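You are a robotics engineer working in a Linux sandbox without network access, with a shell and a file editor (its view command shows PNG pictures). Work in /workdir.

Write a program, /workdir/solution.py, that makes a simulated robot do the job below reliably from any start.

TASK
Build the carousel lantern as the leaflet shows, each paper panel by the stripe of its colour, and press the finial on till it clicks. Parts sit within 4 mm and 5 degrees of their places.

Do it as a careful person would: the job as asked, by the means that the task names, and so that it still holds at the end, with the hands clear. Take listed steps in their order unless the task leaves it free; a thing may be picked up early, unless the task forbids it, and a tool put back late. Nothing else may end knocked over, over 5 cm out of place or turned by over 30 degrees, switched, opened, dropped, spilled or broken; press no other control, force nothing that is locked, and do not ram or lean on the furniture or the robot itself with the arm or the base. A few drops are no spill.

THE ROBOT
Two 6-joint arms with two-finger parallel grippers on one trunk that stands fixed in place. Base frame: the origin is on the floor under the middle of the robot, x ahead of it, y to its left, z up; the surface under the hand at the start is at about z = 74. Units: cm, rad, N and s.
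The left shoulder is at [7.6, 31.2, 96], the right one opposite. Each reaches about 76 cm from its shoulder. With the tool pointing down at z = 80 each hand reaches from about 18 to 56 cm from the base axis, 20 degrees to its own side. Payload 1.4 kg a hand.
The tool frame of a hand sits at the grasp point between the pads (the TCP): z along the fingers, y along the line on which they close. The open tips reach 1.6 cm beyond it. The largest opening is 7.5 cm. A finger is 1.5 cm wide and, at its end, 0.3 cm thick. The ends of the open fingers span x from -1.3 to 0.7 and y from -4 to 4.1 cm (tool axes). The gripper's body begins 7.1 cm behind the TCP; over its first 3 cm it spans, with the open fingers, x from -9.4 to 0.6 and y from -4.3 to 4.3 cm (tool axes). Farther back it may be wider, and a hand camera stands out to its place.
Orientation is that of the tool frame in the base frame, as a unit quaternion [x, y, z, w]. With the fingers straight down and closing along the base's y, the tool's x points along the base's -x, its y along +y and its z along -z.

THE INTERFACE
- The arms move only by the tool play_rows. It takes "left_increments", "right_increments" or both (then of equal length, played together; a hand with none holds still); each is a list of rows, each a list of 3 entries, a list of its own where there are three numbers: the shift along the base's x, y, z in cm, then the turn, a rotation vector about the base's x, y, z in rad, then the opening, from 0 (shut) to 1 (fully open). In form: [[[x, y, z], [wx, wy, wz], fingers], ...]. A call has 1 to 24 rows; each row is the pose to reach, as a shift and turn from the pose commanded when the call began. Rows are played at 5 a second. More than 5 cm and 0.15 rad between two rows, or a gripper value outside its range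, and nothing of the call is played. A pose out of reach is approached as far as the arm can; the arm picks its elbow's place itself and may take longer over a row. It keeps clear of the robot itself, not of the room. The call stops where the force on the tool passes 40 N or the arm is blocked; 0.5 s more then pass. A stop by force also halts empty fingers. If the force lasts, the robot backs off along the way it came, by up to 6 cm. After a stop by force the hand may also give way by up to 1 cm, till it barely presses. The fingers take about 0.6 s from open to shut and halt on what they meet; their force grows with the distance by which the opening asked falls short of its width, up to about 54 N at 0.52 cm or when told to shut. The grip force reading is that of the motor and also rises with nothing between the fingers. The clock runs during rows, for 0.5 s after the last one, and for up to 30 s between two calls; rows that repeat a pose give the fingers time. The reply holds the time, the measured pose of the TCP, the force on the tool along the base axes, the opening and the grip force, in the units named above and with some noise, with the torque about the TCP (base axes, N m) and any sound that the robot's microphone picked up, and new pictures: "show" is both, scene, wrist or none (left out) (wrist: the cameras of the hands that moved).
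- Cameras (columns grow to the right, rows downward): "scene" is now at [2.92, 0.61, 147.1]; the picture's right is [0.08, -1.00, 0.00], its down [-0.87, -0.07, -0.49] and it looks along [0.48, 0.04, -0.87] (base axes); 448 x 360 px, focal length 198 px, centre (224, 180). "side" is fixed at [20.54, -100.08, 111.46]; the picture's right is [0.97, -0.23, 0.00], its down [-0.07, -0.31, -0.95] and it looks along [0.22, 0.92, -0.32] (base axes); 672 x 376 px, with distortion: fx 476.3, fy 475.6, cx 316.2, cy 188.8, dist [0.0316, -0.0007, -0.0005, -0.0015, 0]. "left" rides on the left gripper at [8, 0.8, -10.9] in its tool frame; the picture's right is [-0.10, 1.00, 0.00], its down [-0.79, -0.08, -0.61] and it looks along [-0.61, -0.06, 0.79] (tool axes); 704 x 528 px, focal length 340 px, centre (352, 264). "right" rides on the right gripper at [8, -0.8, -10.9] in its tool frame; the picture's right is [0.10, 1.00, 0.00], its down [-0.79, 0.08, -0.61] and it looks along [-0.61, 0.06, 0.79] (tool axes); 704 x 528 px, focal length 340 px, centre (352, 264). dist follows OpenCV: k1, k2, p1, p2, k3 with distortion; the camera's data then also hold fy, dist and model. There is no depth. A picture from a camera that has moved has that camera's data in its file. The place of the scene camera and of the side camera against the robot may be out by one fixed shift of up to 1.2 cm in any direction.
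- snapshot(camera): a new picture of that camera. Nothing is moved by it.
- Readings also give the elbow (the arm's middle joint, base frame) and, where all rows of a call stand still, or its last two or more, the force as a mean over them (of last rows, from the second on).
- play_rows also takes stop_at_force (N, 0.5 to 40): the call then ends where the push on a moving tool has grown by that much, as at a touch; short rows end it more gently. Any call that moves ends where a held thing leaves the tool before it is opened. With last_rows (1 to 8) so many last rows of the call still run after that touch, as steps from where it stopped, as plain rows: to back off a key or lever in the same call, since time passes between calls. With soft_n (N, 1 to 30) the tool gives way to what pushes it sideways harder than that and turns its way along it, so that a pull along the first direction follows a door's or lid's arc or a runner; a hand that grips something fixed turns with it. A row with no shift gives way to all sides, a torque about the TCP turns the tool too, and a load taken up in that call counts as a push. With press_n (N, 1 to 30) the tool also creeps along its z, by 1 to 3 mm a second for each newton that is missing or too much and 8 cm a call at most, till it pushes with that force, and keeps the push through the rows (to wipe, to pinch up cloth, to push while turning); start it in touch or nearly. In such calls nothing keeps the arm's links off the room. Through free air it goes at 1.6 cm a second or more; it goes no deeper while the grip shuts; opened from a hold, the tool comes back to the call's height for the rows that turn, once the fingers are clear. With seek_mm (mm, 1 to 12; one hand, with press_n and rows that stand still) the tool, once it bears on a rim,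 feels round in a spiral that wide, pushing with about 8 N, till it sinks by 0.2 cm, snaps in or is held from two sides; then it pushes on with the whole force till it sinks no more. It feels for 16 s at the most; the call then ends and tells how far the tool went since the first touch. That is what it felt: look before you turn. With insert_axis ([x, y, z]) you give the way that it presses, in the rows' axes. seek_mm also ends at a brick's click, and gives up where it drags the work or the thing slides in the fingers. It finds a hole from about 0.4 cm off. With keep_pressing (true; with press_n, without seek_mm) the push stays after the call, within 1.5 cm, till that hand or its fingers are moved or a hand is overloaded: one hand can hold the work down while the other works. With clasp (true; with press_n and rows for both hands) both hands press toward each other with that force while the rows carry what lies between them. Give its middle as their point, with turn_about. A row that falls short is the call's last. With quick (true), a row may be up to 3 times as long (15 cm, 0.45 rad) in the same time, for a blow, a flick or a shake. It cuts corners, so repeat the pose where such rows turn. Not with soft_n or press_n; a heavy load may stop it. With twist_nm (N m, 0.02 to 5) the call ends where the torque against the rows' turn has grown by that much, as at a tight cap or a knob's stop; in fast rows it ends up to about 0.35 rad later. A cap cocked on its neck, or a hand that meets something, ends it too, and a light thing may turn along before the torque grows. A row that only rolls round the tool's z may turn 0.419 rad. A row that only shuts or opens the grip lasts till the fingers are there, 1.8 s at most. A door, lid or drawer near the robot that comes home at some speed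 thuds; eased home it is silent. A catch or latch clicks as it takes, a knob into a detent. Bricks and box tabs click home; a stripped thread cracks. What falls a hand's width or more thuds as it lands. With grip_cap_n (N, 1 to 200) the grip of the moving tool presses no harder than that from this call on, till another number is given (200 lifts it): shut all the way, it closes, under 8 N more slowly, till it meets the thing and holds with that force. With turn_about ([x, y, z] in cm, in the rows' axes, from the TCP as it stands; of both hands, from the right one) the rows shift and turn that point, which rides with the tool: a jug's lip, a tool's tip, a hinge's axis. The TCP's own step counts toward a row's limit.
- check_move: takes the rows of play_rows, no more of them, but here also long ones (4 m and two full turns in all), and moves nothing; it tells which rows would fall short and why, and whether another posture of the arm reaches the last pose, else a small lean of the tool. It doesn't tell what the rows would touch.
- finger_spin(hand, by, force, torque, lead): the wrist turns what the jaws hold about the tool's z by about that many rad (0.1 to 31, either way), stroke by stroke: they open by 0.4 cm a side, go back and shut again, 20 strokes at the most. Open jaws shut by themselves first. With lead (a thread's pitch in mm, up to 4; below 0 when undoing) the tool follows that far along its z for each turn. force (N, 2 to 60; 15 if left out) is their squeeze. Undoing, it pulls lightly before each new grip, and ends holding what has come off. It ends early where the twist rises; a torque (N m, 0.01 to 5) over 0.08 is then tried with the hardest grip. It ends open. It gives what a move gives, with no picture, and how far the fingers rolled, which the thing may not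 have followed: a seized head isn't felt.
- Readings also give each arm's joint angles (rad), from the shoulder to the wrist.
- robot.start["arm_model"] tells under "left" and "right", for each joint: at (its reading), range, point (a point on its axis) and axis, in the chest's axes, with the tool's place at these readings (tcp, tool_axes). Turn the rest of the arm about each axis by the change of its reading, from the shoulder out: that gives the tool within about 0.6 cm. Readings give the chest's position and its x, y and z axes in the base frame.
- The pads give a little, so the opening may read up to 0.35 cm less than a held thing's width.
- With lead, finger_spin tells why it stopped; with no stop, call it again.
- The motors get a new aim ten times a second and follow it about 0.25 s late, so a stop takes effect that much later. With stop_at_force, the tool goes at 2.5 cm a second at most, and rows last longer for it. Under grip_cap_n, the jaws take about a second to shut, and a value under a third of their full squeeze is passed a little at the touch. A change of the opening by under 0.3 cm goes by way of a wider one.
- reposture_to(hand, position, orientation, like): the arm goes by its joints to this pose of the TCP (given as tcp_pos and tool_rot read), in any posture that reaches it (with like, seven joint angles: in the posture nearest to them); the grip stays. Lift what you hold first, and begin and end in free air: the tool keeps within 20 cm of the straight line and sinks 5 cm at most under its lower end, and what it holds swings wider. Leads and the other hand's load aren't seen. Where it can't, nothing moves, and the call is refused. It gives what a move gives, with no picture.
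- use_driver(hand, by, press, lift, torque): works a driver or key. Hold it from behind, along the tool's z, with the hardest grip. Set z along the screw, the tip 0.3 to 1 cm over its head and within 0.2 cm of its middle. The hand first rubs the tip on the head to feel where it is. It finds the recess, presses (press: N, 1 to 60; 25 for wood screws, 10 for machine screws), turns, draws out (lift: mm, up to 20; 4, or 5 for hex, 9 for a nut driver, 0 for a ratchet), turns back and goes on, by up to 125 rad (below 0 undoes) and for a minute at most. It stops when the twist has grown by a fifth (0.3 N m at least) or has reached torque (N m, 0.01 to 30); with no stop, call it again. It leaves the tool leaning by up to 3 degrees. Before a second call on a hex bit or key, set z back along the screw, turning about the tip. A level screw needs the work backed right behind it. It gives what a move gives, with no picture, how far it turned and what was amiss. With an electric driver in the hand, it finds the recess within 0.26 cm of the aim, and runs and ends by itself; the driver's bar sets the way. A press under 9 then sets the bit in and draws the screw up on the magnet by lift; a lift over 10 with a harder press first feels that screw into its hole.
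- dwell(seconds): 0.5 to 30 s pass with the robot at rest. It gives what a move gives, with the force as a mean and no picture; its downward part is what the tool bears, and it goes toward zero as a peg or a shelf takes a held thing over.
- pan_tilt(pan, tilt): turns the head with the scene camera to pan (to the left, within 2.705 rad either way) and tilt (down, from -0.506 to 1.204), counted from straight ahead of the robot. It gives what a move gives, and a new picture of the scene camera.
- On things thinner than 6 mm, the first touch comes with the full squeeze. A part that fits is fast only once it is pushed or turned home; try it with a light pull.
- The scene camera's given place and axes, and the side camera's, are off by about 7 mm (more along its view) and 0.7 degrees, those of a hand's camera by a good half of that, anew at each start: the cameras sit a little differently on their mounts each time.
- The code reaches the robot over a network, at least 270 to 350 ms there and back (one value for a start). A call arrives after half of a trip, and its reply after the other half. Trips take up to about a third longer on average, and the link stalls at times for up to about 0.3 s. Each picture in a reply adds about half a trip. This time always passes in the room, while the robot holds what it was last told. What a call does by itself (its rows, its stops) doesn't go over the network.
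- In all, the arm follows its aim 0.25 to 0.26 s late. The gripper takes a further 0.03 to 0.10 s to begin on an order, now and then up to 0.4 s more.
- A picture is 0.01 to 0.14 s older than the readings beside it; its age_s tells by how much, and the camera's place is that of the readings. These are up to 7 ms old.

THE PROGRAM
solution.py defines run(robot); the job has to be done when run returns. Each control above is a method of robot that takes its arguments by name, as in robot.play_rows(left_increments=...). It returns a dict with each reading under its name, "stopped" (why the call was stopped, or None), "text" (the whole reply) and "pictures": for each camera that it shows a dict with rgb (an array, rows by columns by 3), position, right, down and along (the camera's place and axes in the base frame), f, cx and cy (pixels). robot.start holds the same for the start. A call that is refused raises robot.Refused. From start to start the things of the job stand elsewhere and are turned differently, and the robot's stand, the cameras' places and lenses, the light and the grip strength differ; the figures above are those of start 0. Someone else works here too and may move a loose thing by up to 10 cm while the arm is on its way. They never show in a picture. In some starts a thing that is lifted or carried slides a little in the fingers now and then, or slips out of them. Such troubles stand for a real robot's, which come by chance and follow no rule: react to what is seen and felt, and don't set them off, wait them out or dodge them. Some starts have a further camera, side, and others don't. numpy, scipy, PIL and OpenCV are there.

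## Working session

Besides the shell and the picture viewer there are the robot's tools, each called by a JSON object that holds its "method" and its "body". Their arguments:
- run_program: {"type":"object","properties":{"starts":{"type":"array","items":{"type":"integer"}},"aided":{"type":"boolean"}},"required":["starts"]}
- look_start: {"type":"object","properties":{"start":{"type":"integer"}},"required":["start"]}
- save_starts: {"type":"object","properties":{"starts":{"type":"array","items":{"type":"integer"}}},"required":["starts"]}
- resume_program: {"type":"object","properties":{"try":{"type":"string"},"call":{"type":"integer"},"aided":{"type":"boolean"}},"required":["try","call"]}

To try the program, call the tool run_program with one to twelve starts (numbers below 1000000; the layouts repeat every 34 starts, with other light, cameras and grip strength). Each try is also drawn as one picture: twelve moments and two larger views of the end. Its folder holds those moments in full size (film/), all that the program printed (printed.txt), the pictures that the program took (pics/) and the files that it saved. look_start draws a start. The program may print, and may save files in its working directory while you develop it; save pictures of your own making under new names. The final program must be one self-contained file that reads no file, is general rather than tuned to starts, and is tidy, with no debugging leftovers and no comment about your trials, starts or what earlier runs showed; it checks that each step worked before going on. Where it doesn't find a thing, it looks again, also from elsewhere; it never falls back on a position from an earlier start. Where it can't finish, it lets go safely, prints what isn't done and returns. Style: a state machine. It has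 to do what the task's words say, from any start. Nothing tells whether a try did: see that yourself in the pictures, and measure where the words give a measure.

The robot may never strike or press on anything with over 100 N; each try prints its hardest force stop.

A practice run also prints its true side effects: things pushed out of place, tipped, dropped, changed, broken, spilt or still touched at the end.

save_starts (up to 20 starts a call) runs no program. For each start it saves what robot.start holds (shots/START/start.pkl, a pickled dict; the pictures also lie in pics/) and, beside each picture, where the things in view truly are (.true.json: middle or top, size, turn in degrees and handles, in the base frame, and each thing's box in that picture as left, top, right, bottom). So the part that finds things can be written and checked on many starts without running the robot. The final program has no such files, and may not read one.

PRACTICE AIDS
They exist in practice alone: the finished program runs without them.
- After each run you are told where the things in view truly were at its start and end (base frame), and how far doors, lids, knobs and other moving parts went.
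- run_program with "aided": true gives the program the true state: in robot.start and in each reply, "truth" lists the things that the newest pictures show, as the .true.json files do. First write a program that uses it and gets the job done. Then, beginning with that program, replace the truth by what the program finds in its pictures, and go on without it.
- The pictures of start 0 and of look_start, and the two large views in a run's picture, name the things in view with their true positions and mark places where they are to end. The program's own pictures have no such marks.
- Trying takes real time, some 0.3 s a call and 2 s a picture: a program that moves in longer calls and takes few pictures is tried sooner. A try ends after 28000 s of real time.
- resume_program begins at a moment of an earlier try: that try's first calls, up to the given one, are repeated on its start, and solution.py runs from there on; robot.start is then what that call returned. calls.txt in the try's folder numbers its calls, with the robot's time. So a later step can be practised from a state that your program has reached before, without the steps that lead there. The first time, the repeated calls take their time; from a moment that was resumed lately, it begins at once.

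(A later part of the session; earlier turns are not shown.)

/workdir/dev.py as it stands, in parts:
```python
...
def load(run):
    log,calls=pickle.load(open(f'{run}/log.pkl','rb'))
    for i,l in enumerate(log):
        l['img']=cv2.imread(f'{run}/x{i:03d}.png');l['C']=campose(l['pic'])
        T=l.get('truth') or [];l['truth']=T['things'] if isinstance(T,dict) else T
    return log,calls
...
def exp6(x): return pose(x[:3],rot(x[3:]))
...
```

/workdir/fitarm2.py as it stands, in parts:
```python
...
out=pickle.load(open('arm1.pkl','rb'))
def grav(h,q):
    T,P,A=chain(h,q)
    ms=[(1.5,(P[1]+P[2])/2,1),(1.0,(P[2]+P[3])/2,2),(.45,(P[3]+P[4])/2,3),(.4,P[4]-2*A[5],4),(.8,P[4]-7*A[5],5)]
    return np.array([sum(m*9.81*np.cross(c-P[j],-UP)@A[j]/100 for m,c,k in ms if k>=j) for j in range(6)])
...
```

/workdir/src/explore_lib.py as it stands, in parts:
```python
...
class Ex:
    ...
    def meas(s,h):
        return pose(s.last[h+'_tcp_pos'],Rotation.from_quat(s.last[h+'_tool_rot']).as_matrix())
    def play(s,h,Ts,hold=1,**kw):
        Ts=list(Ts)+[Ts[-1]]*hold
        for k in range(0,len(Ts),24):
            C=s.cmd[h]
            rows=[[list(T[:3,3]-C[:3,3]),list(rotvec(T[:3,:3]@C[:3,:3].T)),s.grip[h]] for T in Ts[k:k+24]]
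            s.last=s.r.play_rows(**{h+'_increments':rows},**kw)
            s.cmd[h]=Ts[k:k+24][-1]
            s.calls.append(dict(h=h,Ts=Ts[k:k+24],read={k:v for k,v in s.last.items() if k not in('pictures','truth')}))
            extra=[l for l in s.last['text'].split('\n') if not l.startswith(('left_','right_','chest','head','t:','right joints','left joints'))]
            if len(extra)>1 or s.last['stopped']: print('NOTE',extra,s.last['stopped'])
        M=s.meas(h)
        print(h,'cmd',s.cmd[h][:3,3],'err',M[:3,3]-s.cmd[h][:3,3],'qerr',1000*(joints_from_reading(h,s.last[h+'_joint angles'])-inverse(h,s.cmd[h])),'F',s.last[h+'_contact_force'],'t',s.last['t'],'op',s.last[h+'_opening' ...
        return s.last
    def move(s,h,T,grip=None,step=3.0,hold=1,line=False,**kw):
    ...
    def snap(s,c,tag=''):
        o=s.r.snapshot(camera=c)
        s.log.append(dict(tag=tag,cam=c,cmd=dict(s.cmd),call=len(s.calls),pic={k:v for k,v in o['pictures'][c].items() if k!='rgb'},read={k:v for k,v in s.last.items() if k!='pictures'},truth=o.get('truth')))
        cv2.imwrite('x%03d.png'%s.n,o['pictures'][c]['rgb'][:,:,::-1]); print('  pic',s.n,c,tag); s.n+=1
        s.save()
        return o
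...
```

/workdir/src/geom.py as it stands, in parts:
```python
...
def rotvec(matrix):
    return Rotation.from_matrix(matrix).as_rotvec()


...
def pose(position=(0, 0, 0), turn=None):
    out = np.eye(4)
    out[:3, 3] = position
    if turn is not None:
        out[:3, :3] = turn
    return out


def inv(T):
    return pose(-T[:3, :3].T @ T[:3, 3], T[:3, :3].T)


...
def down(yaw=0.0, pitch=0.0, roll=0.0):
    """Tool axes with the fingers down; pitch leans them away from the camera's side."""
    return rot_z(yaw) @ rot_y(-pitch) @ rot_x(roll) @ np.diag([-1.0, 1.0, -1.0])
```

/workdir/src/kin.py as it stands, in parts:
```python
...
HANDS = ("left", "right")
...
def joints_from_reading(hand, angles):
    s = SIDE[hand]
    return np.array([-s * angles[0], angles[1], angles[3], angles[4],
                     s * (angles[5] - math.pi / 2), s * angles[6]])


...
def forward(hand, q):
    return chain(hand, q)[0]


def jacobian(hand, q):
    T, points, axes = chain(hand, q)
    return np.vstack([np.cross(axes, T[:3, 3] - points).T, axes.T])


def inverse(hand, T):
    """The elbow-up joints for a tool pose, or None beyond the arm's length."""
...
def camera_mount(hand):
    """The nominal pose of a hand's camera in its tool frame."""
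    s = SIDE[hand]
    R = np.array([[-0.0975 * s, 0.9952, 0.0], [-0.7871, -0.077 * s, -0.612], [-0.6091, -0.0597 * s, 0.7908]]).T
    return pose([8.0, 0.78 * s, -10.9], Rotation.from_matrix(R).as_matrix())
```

```bash
cd /workdir; cat > fitarm3.py <<'E'
exec(open('fitarm2.py').read().split("for s,D in out")[0])
for s,D in out.items():
  for h in HANDS:
    E=[d for d in D if d['h']==h and d['inl']>.86]
    for d in E: d['g']=grav(h,d['q']);d['qm']=np.mean([e['q'] for e in E],0)
    def model(d,x):
        q=d['q']+x[:6]+np.r_[0,x[12:16],x[25]]*d['g']+x[19:25]*np.tanh((d['q']-d['qc'])/.005)+np.r_[0,0,0,x[26:29]]*np.tanh(d['g']/.05)
        return inv(forward(h,q)@camera_mount(h)@exp6(x[6:12]))@d['B']@exp6(np.r_[x[16:18],0,0,0,x[18]])
    def res(x):
        r=[]
        for d in E:
            e=inv(model(d,x))@d['M'];r.append(np.r_[e[:3,3]/.04,rotvec(e[:3,:3])/.0012])
        return np.r_[np.ravel(r),x/np.r_[[.1]*6,[.4]*3,[.008]*3,[.1]*4,.05,.05,.008,[.02]*6,.1,[.01]*3]]
    r=least_squares(res,np.zeros(29),loss='soft_l1');e=r.fun[:-29].reshape(-1,6)
    print(s,h,len(E),'mm',(e[:,:3].std(0)*.4).round(2),'deg',np.degrees(e[:,3:].std(0)*.0012).round(2),'off',np.degrees(r.x[:6]).round(1),'g',(np.r_[r.x[12:16],r.x[25]]*1e3).round(1),'sg',(r.x[26:29]*1e3).round(1),'mount',r.x[6:9].round(2),np.degrees(r.x[9:12]).round(1),'b',(r.x[19:25]*1e3).round(1))
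    if s==0 and h=='right':
        print('g',E[3]['g'])
        for d,ee in zip(E,e):
            if d['tag']=='step': print((ee[:3]*.4).round(1),((d['q']-d['qc'])*1e3).round(0),((d['q']-d['qr'])*1e3).round(1))
E
python3 fitarm3.py; grep -v pic runs/005_start0/printed.txt | sed -n 24,60p | awk '{$1="";print}' | cut -c1-125
```

```text
0 left 23 mm [0.54 0.42 0.56] deg [0.05 0.04 0.09] off [-1.1 -0.8  1.8 -0.7  2.   1.5] g [ 0.9 -4.5  9.1 12.  -0. ] sg [-0.1 -0.6  0. ] mount [0.   0.06 0.13] [-0.2 -0.  -0. ] b [3.9 1.3 0.7 0.7 2.2 0.9]
0 right 46 mm [0.38 0.41 0.35] deg [0.09 0.05 0.04] off [ 0.1 -0.6  0.2  4.6 -0.3 -2.4] g [ 0.6  1.4  3.8 16.8 -0. ] sg [3.  0.3 0. ] mount [-0.02 -0.07 -0.79] [-0.1 -0.5 -0.3] b [4.1 1.4 0.4 0.4 1.3 1. ]
g [0.    4.865 5.984 0.756 0.164 0.   ]
[ 0.1 -0.3  0.2] [  5. -12.  20.  11.  -9.  -7.] [-0.7 -0.8  0.6  0.6  0.4 -0.2]
[-0.   0.  -0.1] [  7. -18.  17.   7. -10.  -7.] [-0.1  0.3  1.1 -0.1  1.2  0.8]
[ 0.4 -0.6  0. ] [ -1.   9. -14.  11.  -6.   0.] [-0.3 -0.7  0.7  0.3  0.3 -0.5]
[-0.6 -0.1  0.1] [ -6.  17. -14.  14.  -2.   8.] [-0.5 -2.3  3.2 -1.2  1.5 -0.6]
[-0.   0.1  0.4] [ -9.  17. -12.  14.   2.   8.] [-0.8 -1.6  1.8 -0.4  0.1 -0.4]
[ 0.  -0.1  0.3] [-12.  19. -14.  15.   6.  11.] [-0.5 -1.2  3.9  0.6 -0.1 -0.4]
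[ 0.8 -1.   0.4] [-4. -8. 13. 14.  3.  2.] [-0.6  0.3  1.  -0.7  0.8  0.9]
[ 0.4 -0.3  0.1] [  3. -11.  12.  12.  -2.  -6.] [-0.7  0.7 -2.1 -1.2  1.8  1.5]
[-0.1  0.1  0. ] [ -7. -12.  18.  11.   7.   8.] [ 3.  -1.7  2.5 -0.3  0.1 -2.1]
[ 0.2 -0.2 -0.2] [ -7. -14.  17.  11.  11.   7.] [ 1.3  0.2 -1.3 -0.8  0.2 -1.9]
[-0.4  0.1  0.2] [  8.  -2.   3.  11.   2. -10.] [-2.8 -1.8  1.3 -0.5  0.2  1.1]
[-0.2 -0.3  0.1] [ 4.  9. -8.  9. -7. -6.] [-4.  -2.7  2.   0.3  1.7  3.6]
[-0.3  0.   0.3] [  7.  18. -12.   7. -10.  -8.] [-0.  -1.4  2.5 -1.2  0.6  1.3]
[-0.2 -0.1  0.1] [  4.  21. -16.   4.  -8.  -6.] [-0.5 -0.9  1.5 -1.   2.1  2.7]
[-0.2  0.3 -0.2] [-11.  12.  -6.   6.   2.  11.] [-0.9 -0.9  1.4 -0.4  0.5 -1.2]
[-0.  -0.2 -0.4] [-8.  2.  4.  8. 11.  9.] [-0.1 -0.9  2.3 -1.   0.1 -2.5]
[ 0.1 -0.1 -0.1] [ -7.  10.  17. -12.  10.   7.] [-0.9 -1.5 -0.8  1.4 -0.3  0.1]
[-0.   0.1  0. ] [ -6.  16.  18. -13.  10.   6.] [ 0.1 -0.2  2.6 -1.7 -0.2 -0.7]
[-0.   0.  -0.4] [-6.  9. -7. 16. 10.  6.] [-0.7  0.2  3.1 -1.2  0.6 -0.5]
[-0.1 -0.   0. ] [ -6.   1. -13.  15.  10.   7.] [-0.6 -0.   0.9 -3.1  0.4  0. ]
[0.  0.2 0.3] [ -5.  -9. -12.  16.  10.   6.] [-0.5 -0.3  0.6 -2.5  0.7 -0.3]
[-0.2  0.3 -0. ] [ -5. -14. -14.  17.  10.   6.] [ 0.2  0.3  1.  -4.   0.4  1.6]
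[ 0.1  0.2 -0.1] [-5. -3.  8. -8. 10.  7.] [ 0.2 -1.4  1.7  1.4  0.2  1.8]
[-0.1  0.1 -0.3] [ -4.   6.  16. -11.  10.   6.] [ 0.7  0.3  0.1  3.5  0.2 -0.7]
2 left 23 mm [0.37 0.39 0.77] deg [0.09 0.07 0.11] off [ 0.3 -0.2 -1.6  0.9 -1.1 -5.8] g [ 1.2  4.1  4.  10.5 -0. ] sg [0.2 0.7 0. ] mount [ 0.22  0.02 -0.02] [-0.3  0.1  0.1] b [4.  1.6 0.7 0.2 1.  1.9]
2 right 44 mm [0.26 0.36 0.34] deg [0.06 0.04 0.06] off [-0.7 -0.9  0.6  0.1  0.9 -1.4] g [0.8 0.1 4.3 5.6 0. ] sg [0.3 1.6 0. ] mount [-0.11 -0.11 -0.74] [0.2 0.1 0.2] b [4.1 0.9 0.3 0.5 1.8 0.8]
10 left 23 mm [0.36 0.41 0.59] deg [0.05 0.05 0.06] off [ 1.4 -0.6 -0.5  1.  -3.7 -2.2] g [ 1.1  2.7  1.1 14.4 -0. ] sg [ 0.2 -0.1  0. ] mount [-0.14  0.12  0.82] [-0.4 -0.3 -0.1] b [3.6 1.3 0.3 0.1 1.2 0.4]
10 right 39 mm [0.3  0.39 0.42] deg [0.06 0.05 0.05] off [-0.1 -0.9  1.   0.2  0.3  2.8] g [ 0.6 -0.2  3.3 -1.4  0. ] sg [0.1 2.3 0. ] mount [-0.14 -0.01  0.33] [0.1 0.5 0.3] b [3.3 0.8 0.3 0.5 0.8 0.8]
 cmd [ 35.37 -16. 91.93] err [-0.28 -0.08 -0.28] qerr [ 4.93 9.73 -3.27 13.12 -9.61 -5.83] F [0.5, 1.2, 0.3] t 74.7 op 7.51
 cmd [ 35.57 -16. 91.93] err [-0.43 -0.15 -0.32] qerr [ 4.75 2.74 5.61 13.02 -8.88 -7.36] F [-1.1, 1.3, -1.0] t 75.8 op 7.51
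 cmd [ 35.77 -16. 91.93] err [-0.6 -0.18 -0.33] qerr [ 5.54 -4.25 12.54 12.86 -10.12 -7.87] F [-2.4, 0.5, -0.6] t 76.8 op 7.5
 cmd [ 35.97 -16. 91.93] err [-0.75 -0.28 -0.32] qerr [ 5.29 -11.23 19.52 10.64 -9.36 -6.34] F [-4.6, -0.5, -1.3] t 77.8 op 7
 cmd [ 36.17 -16. 91.93] err [-0.68 -0.23 -0.16] qerr [ 6.01 -15.2 17.55 10.38 -9.57 -7.78] F [-4.8, -1.0, -1.5] t 79.3 op 7.
 cmd [ 36.37 -16. 91.93] err [-0.67 -0.2 -0.1 ] qerr [ 4.7 -16.17 17.62 10.06 -10.77 -6.2 ] F [-4.8, -0.6, -1.9] t 80.4 op 7.
 cmd [ 36.57 -16. 91.93] err [-0.58 -0.11 -0.1 ] qerr [ 7.35 -13.14 13.74 7.68 -9.96 -8.58] F [-5.0, -1.0, -2.3] t 81.4 op 7.
 cmd [ 36.77 -16. 91.93] err [-0.57 -0.13 0.04] qerr [ 6.98 -18.1 15.91 7.26 -11.13 -7.94] F [-5.9, -1.2, -2.4] t 82.4 op 7.5
 cmd [ 36.37 -16. 91.93] err [-0.17 -0.11 0.05] qerr [ 3.7 -4.17 -0.38 10.06 -8.77 -3.2 ] F [-1.5, 0.2, -0.7] t 84.0 op 7.51
 cmd [ 35.97 -16. 91.93] err [ 0.18 -0.06 0.07] qerr [ -0.71 9.77 -14.48 10.64 -6.36 0.66] F [2.6, 1.4, 0.5] t 85.0 op 7.51
 cmd [ 35.57 -16. 91.93] err [ 0.11 -0.14 -0.25] qerr [ -2.25 19.74 -14.39 13.02 -3.88 3.64] F [4.8, 1.7, 0.4] t 86.7 op 7.51
 cmd [ 35.17 -16. 91.93] err [ 0.24 -0.2 -0.14] qerr [ -5.93 19.73 -17.11 15.17 -3.33 8.74] F [4.6, 0.6, 1.4] t 87.7 op 7.51
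 cmd [ 34.77 -16. 91.93] err [ 0.13 -0.25 -0.18] qerr [ -6.76 16.75 -13.64 15.11 -0.72 8.96] F [6.1, 0.7, 1.1] t 89.2 op 7.51
 cmd [ 34.37 -16. 91.93] err [ 0.13 -0.23 -0.21] qerr [ -7.74 18.8 -13.98 14.83 1.96 8.33] F [5.3, 0.3, 1.2] t 90.2 op 7.51
 cmd [ 33.97 -16. 91.93] err [ 0.12 -0.14 -0.11] qerr [ -6.88 16.87 -15.14 15.33 3.72 6.83] F [4.8, 0.7, 1.1] t 91.8 op 7.51
 cmd [ 33.57 -16. 91.93] err [ 0.22 -0.22 -0.14] qerr [-11.18 19.98 -18.1 14.61 6.54 11.47] F [4.9, 0.7, 0.5] t 92.8 op 7.51
 cmd [ 34.37 -16. 91.93] err [-0.55 -0.37 -0.25] qerr [-3.74 -8.2 12.02 14.83 1.96 1.33] F [-3.2, -1.1, -0.4] t 94.4 op 7.51
 cmd [ 35.17 -16. 91.93] err [-0.66 -0.16 -0.14] qerr [ 4.07 -11.27 13.89 13.17 -3.33 -7.26] F [-4.2, -1.2, -2.3] t 96.0 op 7
 cmd [ 35.17 -15.8 91.93] err [-0.6 -0.28 -0.14] qerr [ -0.24 -11.35 13.82 11.79 -0.51 -1.61] F [-3.2, -2.4, -1.4] t 97.5 op 
 cmd [ 35.17 -15.6 91.93] err [-0.57 -0.35 -0.15] qerr [ -3.51 -12.48 12.81 12.38 2.31 4.02] F [-3.8, -2.8, -2.2] t 98.6 op 7
 cmd [ 35.17 -15.4 91.93] err [-0.59 -0.5 -0.2 ] qerr [ -7.75 -11.66 15.85 12.93 5.1 7.6 ] F [-5.0, -3.2, -1.2] t 99.7 op 7.5
 cmd [ 35.17 -15.2 91.93] err [-0.52 -0.55 -0.28] qerr [-9.94 -9.87 15.95 11.46 6.89 10.15] F [-4.1, -3.0, -1.0] t 100.7 op 7
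 cmd [ 35.17 -15. 91.93] err [-0.57 -0.45 -0.27] qerr [ -8.1 -11.13 17.11 10.95 9.66 10.67] F [-4.0, -3.3, -1.7] t 102.2 op 7
 cmd [ 35.17 -14.8 91.93] err [-0.67 -0.44 -0.23] qerr [ -7.23 -13.44 18.32 11.41 10.41 9.15] F [-4.7, -2.6, -1.3] t 103.2 op
 cmd [ 35.17 -14.6 91.93] err [-0.65 -0.42 -0.26] qerr [ -7.31 -12.78 18.59 11.84 11.15 8.6 ] F [-2.8, -2.8, -0.6] t 104.2 op
 cmd [ 35.17 -14.4 91.93] err [-0.62 -0.45 -0.2 ] qerr [ -8.36 -14.17 17.91 12.24 10.88 9.01] F [-4.3, -3.2, -2.1] t 105.3 op
 cmd [ 35.17 -14.8 91.93] err [-0.49 -0.14 -0.14] qerr [-0.23 -6.44 8.32 11.41 7.41 -1.85] F [-2.1, -0.7, -1.2] t 107.0 op 7.
 cmd [ 35.17 -15.2 91.93] err [-0.46 0.21 -0.12] qerr [ 11.06 0.13 1.95 11.46 1.89 -10.85] F [-2.6, -0.1, -0.5] t 108.1 op 7.
 cmd [ 35.17 -15.6 91.93] err [-0.19 0.05 -0.12] qerr [ 3.49 5.52 -4.19 10.38 -2.69 -7.98] F [0.3, 1.0, 0.0] t 109.7 op 7.51
 cmd [ 35.17 -16. 91.93] err [-0.04 0.16 -0.07] qerr [ 8.07 11.73 -10.11 9.17 -8.33 -9.26] F [1.6, 2.6, -0.2] t 110.7 op 7.51
 cmd [ 35.17 -16.4 91.93] err [ 0.13 0.14 -0.08] qerr [ 6.79 15.77 -13.8 7.85 -10.03 -9.69] F [2.6, 2.9, 0.4] t 112.3 op 7.51
 cmd [ 35.17 -16.8 91.93] err [ 0.09 0.13 -0.25] qerr [ 6.66 19.62 -14.27 8.41 -10.77 -9.25] F [4.1, 3.3, 0.4] t 113.4 op 7.5
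 cmd [ 35.17 -17.2 91.93] err [ 0.14 0.22 -0.27] qerr [ 9.67 23.28 -16.5 6.85 -11.57 -11.95] F [4.8, 1.7, 0.4] t 114.9 op 7.5
 cmd [ 35.17 -17.6 91.93] err [ 0.3 0.13 -0.12] qerr [ 4.82 21.74 -17.51 5.17 -10.41 -8.79] F [4.3, 2.6, 1.1] t 115.9 op 7.51
 cmd [ 35.17 -16.8 91.93] err [ 0.19 -0.34 -0.17] qerr [-10.34 12.62 -7.27 6.41 1.23 11.75] F [2.8, -0.5, 0.5] t 117.4 op 7.5
 cmd [ 35.17 -16. 91.93] err [-0.21 -0.24 -0.19] qerr [-7.93 2.73 1.89 9.17 10.67 11.74] F [0.3, -0.8, -0.7] t 118.9 op 7.51
 cmd [ 35.17 -16. 92.13] err [-0.22 -0.21 -0.37] qerr [-7.93 4.92 8.02 0.86 10.67 8.74] F [-0.8, -1.4, -0.8] t 120.5 op 7.51
```

```bash
cd /workdir; sed -i "s/^        print(h,'cmd'/        if 0: print(h,'cmd'/; s/; print('  pic',s.n,c,tag)//" src/explore_lib.py; cat > src/ex4.py <<'E'

def run(robot):
    e=Ex(robot);h='right';out=[]
    T=pose([45,-15,88],down(.3,.5)); e.move(h,T); q0=inverse(h,T)
    def rec(tag): out.append((tag,inverse(h,e.cmd[h]),e.last['t'],inverse(h,e.meas(h)),joints_from_reading(h,e.last[h+'_joint angles']),e.last[h+'_contact_force'],e.last[h+'_wrist_torque']))
    for k in range(6):
        rec('dwell'); e.last=robot.dwell(seconds=.5 if k<4 else 4)
    rec('dwell')
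    seq=list(np.arange(4,41,4))+list(np.arange(41,52,1))+list(np.arange(45,-1,-4))+list(np.arange(0,-12,-1))
    for k in seq:
        e.play(h,[forward(h,q0+k*1e-3*np.array([1,1,-1,1,1,1]))],hold=0); rec('step')
        if k in (40,51,-11): e.last=robot.dwell(seconds=1); rec('wait')
    for a in (60,0,60,0,45,10,45,10):
        e.play(h,[forward(h,q0+a*1e-3*np.array([1,1,-1,1,1,1]))],hold=0); rec('jump'); e.last=robot.dwell(seconds=.5); rec('wait')
    pickle.dump((q0,out),open('steps.pkl','wb'))
E
cat src/geom.py src/kin.py src/explore_lib.py src/ex4.py > solution.py
```

```text
(no output)
```

{"method": "run_program", "body": {"starts": [0]}}

```text
start 0: the program crashed; ended at 70 s after 56 calls; force stops 0; side effects: none; picture: runs/006_start0/film.png
truly, at the start (base frame, cm): lantern base middle [43.1, -11.4, 75.4], turned -94.0 degrees; grooved post middle [32.8, 15.5, 83.0], turned -90.0 degrees; grooved post middle [38.6, 15.5, 83.0], turned -90.0 degrees; grooved post middle [44.4, 15.5, 83.0], turned -90.0 degrees; grooved post middle [50.2, 15.5, 83.0], turned -90.0 degrees; green paper panel middle [33.0, 28.0, 81.2], turned -90.0 degrees; red paper panel middle [38.8, 28.0, 81.2], turned -90.0 degrees; blue paper panel middle [44.6, 28.0, 81.2], turned -90.0 degrees; yellow paper panel middle [50.4, 28.0, 81.2], turned -90.0 degrees; tea light middle [55.3, 20.2, 75.3], turned -96.0 degrees; tea light middle [24.0, 23.3, 74.9], turned 148.0 degrees; bamboo spindle middle [50.2, 8.0, 80.4], turned -90.0 degrees; carp carousel middle [41.1, -29.6, 77.6], turned -97.0 degrees; top frame middle [48.9, -48.0, 76.6], turned 105.0 degrees; lotus finial middle [27.7, -20.6, 76.0], turned 179.0 degrees; bamboo board middle [41.5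, 19.5, 75.6], turned -90.0 degrees
truly, at the end (base frame, cm): lantern base middle [43.1, -11.4, 75.4], turned -94.0 degrees; grooved post middle [32.8, 15.5, 83.0], turned -90.0 degrees; grooved post middle [38.6, 15.5, 83.0], turned -90.0 degrees; grooved post middle [44.4, 15.5, 83.0], turned -90.0 degrees; grooved post middle [50.2, 15.5, 83.0], turned -90.0 degrees; green paper panel middle [33.0, 28.0, 81.2], turned -90.0 degrees; red paper panel middle [38.8, 28.0, 81.2], turned -90.0 degrees; blue paper panel middle [44.6, 28.0, 81.2], turned -90.0 degrees; yellow paper panel middle [50.4, 28.0, 81.2], turned -90.0 degrees; tea light middle [55.3, 20.2, 75.3], turned -96.0 degrees; tea light middle [24.0, 23.3, 74.9], turned 148.0 degrees; bamboo spindle middle [50.2, 8.0, 80.4], turned -90.0 degrees; carp carousel middle [41.1, -29.6, 77.6], turned -97.0 degrees; top frame middle [48.9, -48.0, 76.6], turned 105.0 degrees; lotus finial middle [27.7, -20.6, 76.0], turned 179.0 degrees; leaflet middle [72.5, -9.0, 87.3], turned -93.0 degrees
Traceback (most recent call last):
  File "solution.py", line 230, in run
    e.play(h,[forward(h,q0+a*1e-3*np.array([1,1,-1,1,1,1]))],hold=0); rec('jump'); e.last=robot.dwell(seconds=.5); rec('wait')
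    ~~~~~~^^^^^^^^^^^^^^^^^^^^^^^^^^^^^^^^^^^^^^^^^^^^^^^^^^^^^^^^^^
  File "solution.py", line 186, in play
    s.last=s.r.play_rows(**{h+'_increments':rows},**kw)
           ~~~~~~~~~~~~~^^^^^^^^^^^^^^^^^^^^^^^^^^^^^^^
Refused: row 1 steps farther than a row can; nothing moved
```

```bash
cd /workdir; python3 - <<'E'
exec(open('dev.py').read())
q0,out=pickle.load(open(sorted(glob.glob('runs/*/steps.pkl'))[-1],'rb'))
sg=np.array([1,1,-1,1,1,1])
np.set_printoptions(precision=0,formatter={'float':lambda x:'%5.1f'%x})
for tag,qc,t,q,qr,F,M in out:
    print(tag[:2],'%3.0f'%((qc-q0)[0]*1e3),(q-q0)*sg*1e3)
A=np.array([qc-q for tag,qc,t,q,qr,F,M in out]);B=np.array([jacobian('right',q).T@np.r_[np.array(F)/100,M] for tag,qc,t,q,qr,F,M in out])
for j in range(6): 
    p=np.polyfit(A[:,j],B[:,j],1);print(j,'%.1f %.3f %.3f'%(*p,np.std(B[:,j]-np.polyval(p,A[:,j]))))
E
```

```text
Traceback (most recent call last):
  File "<stdin>", line 2, in <module>
IndexError: list index out of range
```

```bash
cd /workdir; sed -i 's/(60,0,60,0,45,10,45,10)/(30,-10,30,-10,35,-12)/' src/ex4.py; cat src/geom.py src/kin.py src/explore_lib.py src/ex4.py > solution.py
```

```text
(no output)
```

{"method": "run_program", "body": {"starts": [0], "aided": true}}

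```text
start 0: the program ran to its end; ended at 84 s after 67 calls; force stops 0; side effects: none; picture: runs/007_start0/film.png
truly, at the start (base frame, cm): lantern base middle [43.1, -11.4, 75.4], turned -94.0 degrees; grooved post middle [32.8, 15.5, 83.0], turned -90.0 degrees; grooved post middle [38.6, 15.5, 83.0], turned -90.0 degrees; grooved post middle [44.4, 15.5, 83.0], turned -90.0 degrees; grooved post middle [50.2, 15.5, 83.0], turned -90.0 degrees; green paper panel middle [33.0, 28.0, 81.2], turned -90.0 degrees; red paper panel middle [38.8, 28.0, 81.2], turned -90.0 degrees; blue paper panel middle [44.6, 28.0, 81.2], turned -90.0 degrees; yellow paper panel middle [50.4, 28.0, 81.2], turned -90.0 degrees; tea light middle [55.3, 20.2, 75.3], turned -96.0 degrees; tea light middle [24.0, 23.3, 74.9], turned 148.0 degrees; bamboo spindle middle [50.2, 8.0, 80.4], turned -90.0 degrees; carp carousel middle [41.1, -29.6, 77.6], turned -97.0 degrees; top frame middle [48.9, -48.0, 76.6], turned 105.0 degrees; lotus finial middle [27.7, -20.6, 76.0], turned 179.0 degrees; bamboo board middle [41.5, 19.5, 75.6], turned -90.0 degrees
truly, at the end (base frame, cm): lantern base middle [43.1, -11.4, 75.4], turned -94.0 degrees; grooved post middle [32.8, 15.5, 83.0], turned -90.0 degrees; grooved post middle [38.6, 15.5, 83.0], turned -90.0 degrees; grooved post middle [44.4, 15.5, 83.0], turned -90.0 degrees; grooved post middle [50.2, 15.5, 83.0], turned -90.0 degrees; green paper panel middle [33.0, 28.0, 81.2], turned -90.0 degrees; red paper panel middle [38.8, 28.0, 81.2], turned -90.0 degrees; blue paper panel middle [44.6, 28.0, 81.2], turned -90.0 degrees; yellow paper panel middle [50.4, 28.0, 81.2], turned -90.0 degrees;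 tea light middle [55.3, 20.2, 75.3], turned -96.0 degrees; tea light middle [24.0, 23.3, 74.9], turned 148.0 degrees; bamboo spindle middle [50.2, 8.0, 80.4], turned -90.0 degrees; carp carousel middle [41.1, -29.6, 77.6], turned -97.0 degrees; top frame middle [48.9, -48.0, 76.6], turned 105.0 degrees; lotus finial middle [27.7, -20.6, 76.0], turned 179.0 degrees; leaflet middle [72.5, -9.0, 87.3], turned -93.0 degrees
```

```bash
cd /workdir; python3 - <<'E'
exec(open('dev.py').read())
q0,out=pickle.load(open(sorted(glob.glob('runs/*/steps.pkl'))[-1],'rb'))
sg=np.array([1,1,-1,1,1,1])
np.set_printoptions(precision=0,formatter={'float':lambda x:'%5.1f'%x})
for tag,qc,t,q,qr,F,M in out:
    print(tag[:2],'%3.0f'%((qc-q0)[0]*1e3),(q-q0)*sg*1e3)
A=np.array([qc-q for tag,qc,t,q,qr,F,M in out]);B=np.array([jacobian('right',q).T@np.r_[np.array(F)/100,M] for tag,qc,t,q,qr,F,M in out])
for j in range(6): 
    p=np.polyfit(A[:,j],B[:,j],1);print(j,'%.1f %.3f %.3f'%(*p,np.std(B[:,j]-np.polyval(p,A[:,j]))))
E
```

```text
dw  -0 [  2.1 -14.5  12.8  21.3  12.7  -9.0]
dw  -0 [  2.7 -14.4  13.7  18.4  10.2  -6.5]
dw  -0 [  2.7 -14.2  13.3  17.6  10.2  -6.5]
dw  -0 [  2.4 -13.2  14.9  20.1  10.8  -6.3]
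dw  -0 [  2.3 -14.4  11.7  16.3  10.4  -6.2]
dw  -0 [  2.9 -12.2  12.5  17.2   8.7  -6.3]
dw  -0 [  2.6 -12.6  10.3  15.3   8.8  -6.0]
st   4 [  3.3 -12.2  10.3  14.7  11.4  -3.3]
st   8 [  5.5 -11.8  10.0  14.1  10.8  -3.4]
st  12 [  7.3  -8.4   9.6  14.3  12.2   0.6]
st  16 [  7.9  -1.1  10.5  14.3  13.3   7.8]
st  20 [ 15.4   5.8  12.6  17.9  12.4  12.6]
st  24 [ 15.5   5.4  11.0  16.0  15.8  18.1]
st  28 [ 20.6  10.4  14.4  18.1  18.1  20.6]
st  32 [ 24.0  10.8  14.0  17.3  20.3  24.7]
st  36 [ 29.4  18.5  21.6  24.6  23.2  26.7]
st  40 [ 33.5  21.3  23.9  30.2  24.5  30.3]
wa  40 [ 32.4  24.4  25.6  30.3  36.8  34.9]
st  41 [ 32.8  25.0  26.5  30.5  36.6  34.5]
st  42 [ 33.0  25.0  26.9  30.9  36.5  34.3]
st  43 [ 33.5  26.6  31.4  35.9  37.2  35.7]
st  44 [ 35.2  29.6  31.8  36.0  34.9  34.2]
st  45 [ 36.5  30.0  33.2  36.9  36.2  41.1]
st  46 [ 37.9  30.3  33.2  36.7  36.0  41.7]
st  47 [ 39.6  31.3  35.2  39.7  36.1  42.0]
st  48 [ 40.2  32.6  33.4  38.4  36.3  41.4]
st  49 [ 40.6  33.6  36.0  40.1  36.1  41.0]
st  50 [ 42.8  36.1  37.4  43.0  37.3  44.6]
st  51 [ 42.3  35.8  37.4  40.7  39.5  46.9]
wa  51 [ 42.9  36.5  38.4  41.0  39.2  46.4]
st  45 [ 41.2  36.2  39.3  42.1  40.0  48.0]
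st  41 [ 40.7  37.0  42.5  45.6  35.5  45.1]
st  37 [ 38.9  36.4  41.2  44.8  35.8  44.8]
st  33 [ 37.8  35.3  41.0  41.8  34.6  42.1]
st  29 [ 36.1  34.3  36.7  35.9  35.4  37.6]
st  25 [ 31.0  34.1  36.3  35.8  35.4  32.2]
st  21 [ 27.3  34.4  29.0  30.6  34.1  29.8]
st  17 [ 22.8  34.6  28.9  30.9  32.3  26.3]
st  13 [ 18.4  32.4  22.2  22.8  30.2  25.0]
st   9 [ 14.7  32.4  19.7  17.7  22.5  18.1]
st   5 [ 10.9  31.8  19.9  19.1  19.0  16.6]
st   1 [  7.5  31.9  20.4  21.0  13.0  13.0]
st  -0 [  7.0  22.7   5.9  10.6   6.8   9.0]
st  -1 [  6.5  22.6   5.6   8.4   6.1   7.7]
st  -2 [  6.2  22.5   5.4   8.4   6.2   7.9]
st  -3 [  5.5  22.5   6.3   9.1   6.1   6.6]
st  -4 [  1.9  22.8   6.0   9.2   3.9   2.3]
st  -5 [  0.6  22.3   5.7   9.3   4.1   1.5]
st  -6 [ -3.2  22.0   5.2   8.5   7.7   4.4]
st  -7 [ -2.8  20.1   4.6   4.1   3.9   3.3]
st  -8 [ -2.1  20.3   5.0   4.7   1.7   3.2]
st  -9 [ -2.8  20.5   5.7   5.1   1.6   1.9]
st -10 [ -2.0  19.5   4.8   4.5  -4.9  -5.8]
st -11 [ -2.6  19.6   4.9   4.5  -4.7  -5.3]
wa -11 [ -2.8  19.4   4.7   4.5  -4.6  -5.1]
ju  30 [ 24.6  21.5  13.4  16.4  16.4  16.5]
wa  30 [ 25.9  22.4  19.2  20.8  21.4  22.1]
ju -10 [ -4.1  19.9   4.7   8.6   4.9   2.0]
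wa -10 [ -5.9  19.2   4.8   5.8   1.5  -1.4]
ju  30 [ 22.1  21.5  18.5  17.1  17.6  14.7]
wa  30 [ 22.9  20.6  20.3  21.5  21.0  19.2]
ju -10 [ -6.8  19.1   5.7   9.9   8.4   5.8]
wa -10 [ -7.0  17.6   4.6   5.6  -1.2  -3.8]
ju  35 [ 31.7  20.4  20.5  18.0  17.5  17.6]
wa  35 [ 33.1  21.7  23.3  22.8  23.4  22.9]
ju -12 [-11.2  18.0   8.0   8.2   3.1   1.4]
wa -12 [-13.0  17.3   8.7   5.2   3.6  -2.9]
0 -47.8 0.026 0.230
1 9.1 0.053 0.494
2 -117.7 0.259 0.581
3 77.7 0.383 0.561
4 -13.8 -0.011 0.103
5 -1.2 -0.006 0.035
```

```bash
cd /workdir; python3 - <<'E'
exec(open('dev.py').read())
q0,out=pickle.load(open(sorted(glob.glob('runs/*/steps.pkl'))[-1],'rb'))
sg=np.array([1,1,-1,1,1,1])
np.set_printoptions(precision=0,formatter={'float':lambda x:'%5.1f'%x})
p0=forward('right',q0)[:3,3]
for tag,qc,t,q,qr,F,M in out[:56]:
    print(tag[:2],'%3.0f %4.1f'%((qc-q0)[0]*1e3,t),(qr-q0)*sg*1e3,(forward('right',q)[:3,3]-p0)*10,(forward('right',q)[:3,3]-forward('right',qr)[:3,3])*10)
E
```

```text
dw  -0  2.3 [  2.5 -13.9  12.7  22.8  11.5  -9.6] [ -0.9   3.3   8.1] [  0.4   0.2   0.4]
dw  -0  3.6 [  2.5 -13.9  12.7  17.8  11.5  -6.6] [  0.1   3.4   8.6] [  0.3  -0.0   0.5]
dw  -0  5.0 [  2.5 -13.9  12.7  17.8  11.5  -6.6] [  0.1   3.4   8.4] [  0.3  -0.0   0.3]
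dw  -0  6.3 [  2.5 -13.9  12.7  17.8  11.5  -6.6] [ -0.0   3.3   8.3] [  0.2  -0.1   0.2]
dw  -0  7.6 [  2.5 -13.9  12.7  17.8  11.5  -6.6] [ -0.0   3.2   8.1] [  0.2  -0.2   0.0]
dw  -0 12.5 [  2.5 -13.9  10.7  17.8  11.5  -6.6] [ -0.1   3.1   7.4] [  0.7  -0.1  -0.1]
dw  -0 17.3 [  2.5 -11.9  10.7  17.8   9.5  -6.6] [ -0.3   2.9   7.0] [  0.5   0.1   0.3]
st   4 18.3 [  2.5 -11.9  10.7  15.8  11.5  -4.6] [ -0.4   3.5   6.9] [  0.1   0.3   0.1]
st   8 19.3 [  4.5 -11.9  10.7  15.8  11.5  -2.6] [ -0.7   4.3   6.7] [  0.0   0.4  -0.1]
st  12 20.4 [  7.5  -8.9  10.7  15.8  13.5   2.4] [ -1.4   4.9   5.2] [  0.1  -0.2  -0.4]
st  16 21.4 [  7.5  -1.9  10.7  13.8  13.5   6.4] [ -1.7   4.9   2.6] [ -0.2  -0.0  -0.4]
st  20 22.6 [ 14.5   5.1  12.7  17.8  13.5  11.4] [ -3.4   7.2   0.2] [ -0.2   0.1  -0.3]
st  24 23.6 [ 14.5   5.1  12.7  17.8  16.5  18.4] [ -3.6   7.5  -0.0] [ -0.3   0.2  -0.5]
st  28 24.7 [ 21.5   9.1  14.7  17.8  18.5  20.4] [ -4.3   9.8  -1.1] [ -0.1  -0.5  -0.6]
st  32 25.8 [ 25.5  11.1  14.7  17.8  18.5  23.4] [ -4.9  11.3  -1.3] [  0.1  -0.4  -0.0]
st  36 26.8 [ 30.5  19.1  22.7  25.8  21.5  25.4] [ -5.8  13.8  -2.6] [  0.1  -0.2  -0.0]
st  40 27.9 [ 33.5  21.1  24.7  30.8  25.5  30.4] [ -7.2  15.1  -3.4] [ -0.0  -0.2  -0.3]
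wa  40 29.7 [ 33.5  25.1  24.7  30.8  35.5  34.4] [ -7.5  16.5  -4.1] [  0.6  -0.0   0.6]
st  41 30.7 [ 33.5  25.1  26.7  30.8  35.5  34.4] [ -7.4  16.7  -4.1] [  0.1  -0.1  -0.0]
st  42 31.7 [ 33.5  25.1  26.7  30.8  35.5  34.4] [ -7.4  16.8  -4.0] [  0.1  -0.0   0.1]
st  43 32.8 [ 33.5  26.1  31.7  36.8  35.5  35.4] [ -7.3  17.1  -3.6] [ -0.0   0.3  -0.2]
st  44 33.8 [ 33.5  30.1  31.7  36.8  35.5  35.4] [ -7.6  17.4  -4.7] [ -0.0   0.7   0.3]
st  45 34.8 [ 37.5  30.1  33.7  37.8  35.5  41.4] [ -7.6  17.9  -4.5] [  0.2  -0.3  -0.0]
st  46 35.9 [ 37.5  30.1  33.7  36.8  35.5  41.4] [ -7.8  18.4  -4.6] [ -0.2   0.2  -0.2]
st  47 36.9 [ 39.5  30.1  33.7  36.8  35.5  41.4] [ -8.2  19.0  -4.6] [ -0.3  -0.0  -0.2]
st  48 37.9 [ 40.5  32.1  33.7  37.8  35.5  41.4] [ -8.7  19.1  -5.6] [ -0.3  -0.1  -0.3]
st  49 38.9 [ 40.5  33.1  35.7  39.8  35.5  41.4] [ -8.4  19.4  -5.3] [ -0.1   0.1  -0.1]
st  50 40.0 [ 42.5  35.1  36.7  41.8  37.5  46.4] [ -9.2  20.1  -6.1] [ -0.2   0.1  -0.3]
st  51 41.0 [ 42.5  37.1  38.7  43.8  39.5  46.4] [ -8.7  20.4  -5.8] [  0.4   0.1   0.3]
wa  51 42.8 [ 44.5  37.1  40.7  43.8  39.5  46.4] [ -8.6  20.7  -5.8] [  0.3  -0.7  -0.3]
st  45 43.9 [ 42.5  35.1  40.7  43.8  39.5  46.4] [ -8.3  20.1  -5.5] [  0.1  -0.6  -0.8]
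st  41 44.9 [ 40.5  35.1  40.7  43.8  37.5  46.4] [ -7.8  19.4  -5.1] [  0.1  -0.2  -0.4]
st  37 45.9 [ 39.5  35.1  40.7  43.8  35.5  46.4] [ -7.7  18.7  -5.2] [ -0.1  -0.2  -0.5]
st  33 47.0 [ 37.5  35.1  40.7  41.8  35.5  42.4] [ -6.8  18.5  -4.6] [  0.1   0.0   0.0]
st  29 48.0 [ 37.5  35.1  38.7  37.8  33.5  35.4] [ -6.6  18.2  -5.1] [  0.0  -0.4  -0.2]
st  25 49.0 [ 32.5  35.1  36.7  36.8  33.5  32.4] [ -5.9  16.4  -5.1] [  0.3  -0.2   0.4]
st  21 50.1 [ 26.5  33.1  28.7  29.8  33.5  28.4] [ -6.4  14.4  -7.1] [ -0.3   0.3  -0.5]
st  17 51.2 [ 23.5  33.1  28.7  29.8  33.5  27.4] [ -5.7  12.5  -7.2] [ -0.1  -0.5  -0.6]
st  13 52.3 [ 18.5  33.1  21.7  22.8  28.5  25.4] [ -5.0  10.5  -7.8] [  0.1   0.3   0.4]
st   9 53.3 [ 14.5  32.1  21.7  18.8  21.5  18.4] [ -3.7   8.3  -8.2] [ -0.5   0.1  -0.6]
st   5 54.4 [ 11.5  32.1  19.7  18.8  16.5  14.4] [ -3.1   6.3  -8.0] [ -0.0   0.1   0.2]
st   1 55.4 [  7.5  32.1  19.7  18.8  13.5  13.4] [ -2.5   4.1  -8.0] [ -0.2  -0.1   0.2]
st  -0 56.4 [  7.5  23.1   5.7  10.8   6.5   7.4] [ -3.6   2.5  -8.0] [  0.2  -0.2   0.2]
st  -1 57.5 [  7.5  23.1   5.7   8.8   6.5   7.4] [ -3.1   2.4  -7.9] [  0.3  -0.4   0.2]
st  -2 58.5 [  5.5  23.1   5.7   8.8   6.5   7.4] [ -3.1   2.3  -7.9] [ -0.0   0.2   0.2]
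st  -3 59.5 [  5.5  23.1   5.7   8.8   6.5   7.4] [ -2.9   2.1  -7.7] [  0.2   0.0   0.4]
st  -4 60.5 [  0.5  21.1   5.7   8.8   6.5   2.4] [ -2.4   0.5  -7.9] [ -0.2   0.1  -0.6]
st  -5 61.6 [  0.5  21.1   5.7   8.8   6.5   2.4] [ -2.3   0.0  -7.8] [ -0.1  -0.4  -0.5]
st  -6 62.6 [ -2.5  21.1   5.7   8.8   6.5   2.4] [ -1.9  -1.0  -7.8] [ -0.1  -0.2  -0.5]
st  -7 63.7 [ -2.5  19.1   5.7   4.8   2.5   2.4] [ -0.8  -1.0  -6.9] [ -0.3  -0.0  -0.7]
st  -8 64.8 [ -2.5  19.1   3.7   4.8   2.5   2.4] [ -0.8  -1.1  -6.9] [  0.3   0.1  -0.1]
st  -9 65.8 [ -2.5  19.1   3.7   3.8   2.5   2.4] [ -0.6  -1.3  -6.8] [  0.3  -0.2  -0.1]
st -10 66.9 [ -2.5  19.1   3.7   3.8  -2.5  -4.6] [ -0.5  -1.7  -6.6] [  0.2  -0.1   0.1]
st -11 67.9 [ -2.5  19.1   3.7   3.8  -2.5  -2.6] [ -0.4  -1.9  -6.6] [  0.3  -0.2   0.1]
wa -11 69.7 [ -4.5  19.1   3.7   3.8  -2.5  -4.6] [ -0.4  -2.0  -6.6] [  0.0   0.4   0.1]
ju  30 70.7 [ 25.5  21.1  14.7  17.8  14.5  16.4] [ -5.7  10.9  -5.7] [ -0.1  -0.1  -0.5]
```

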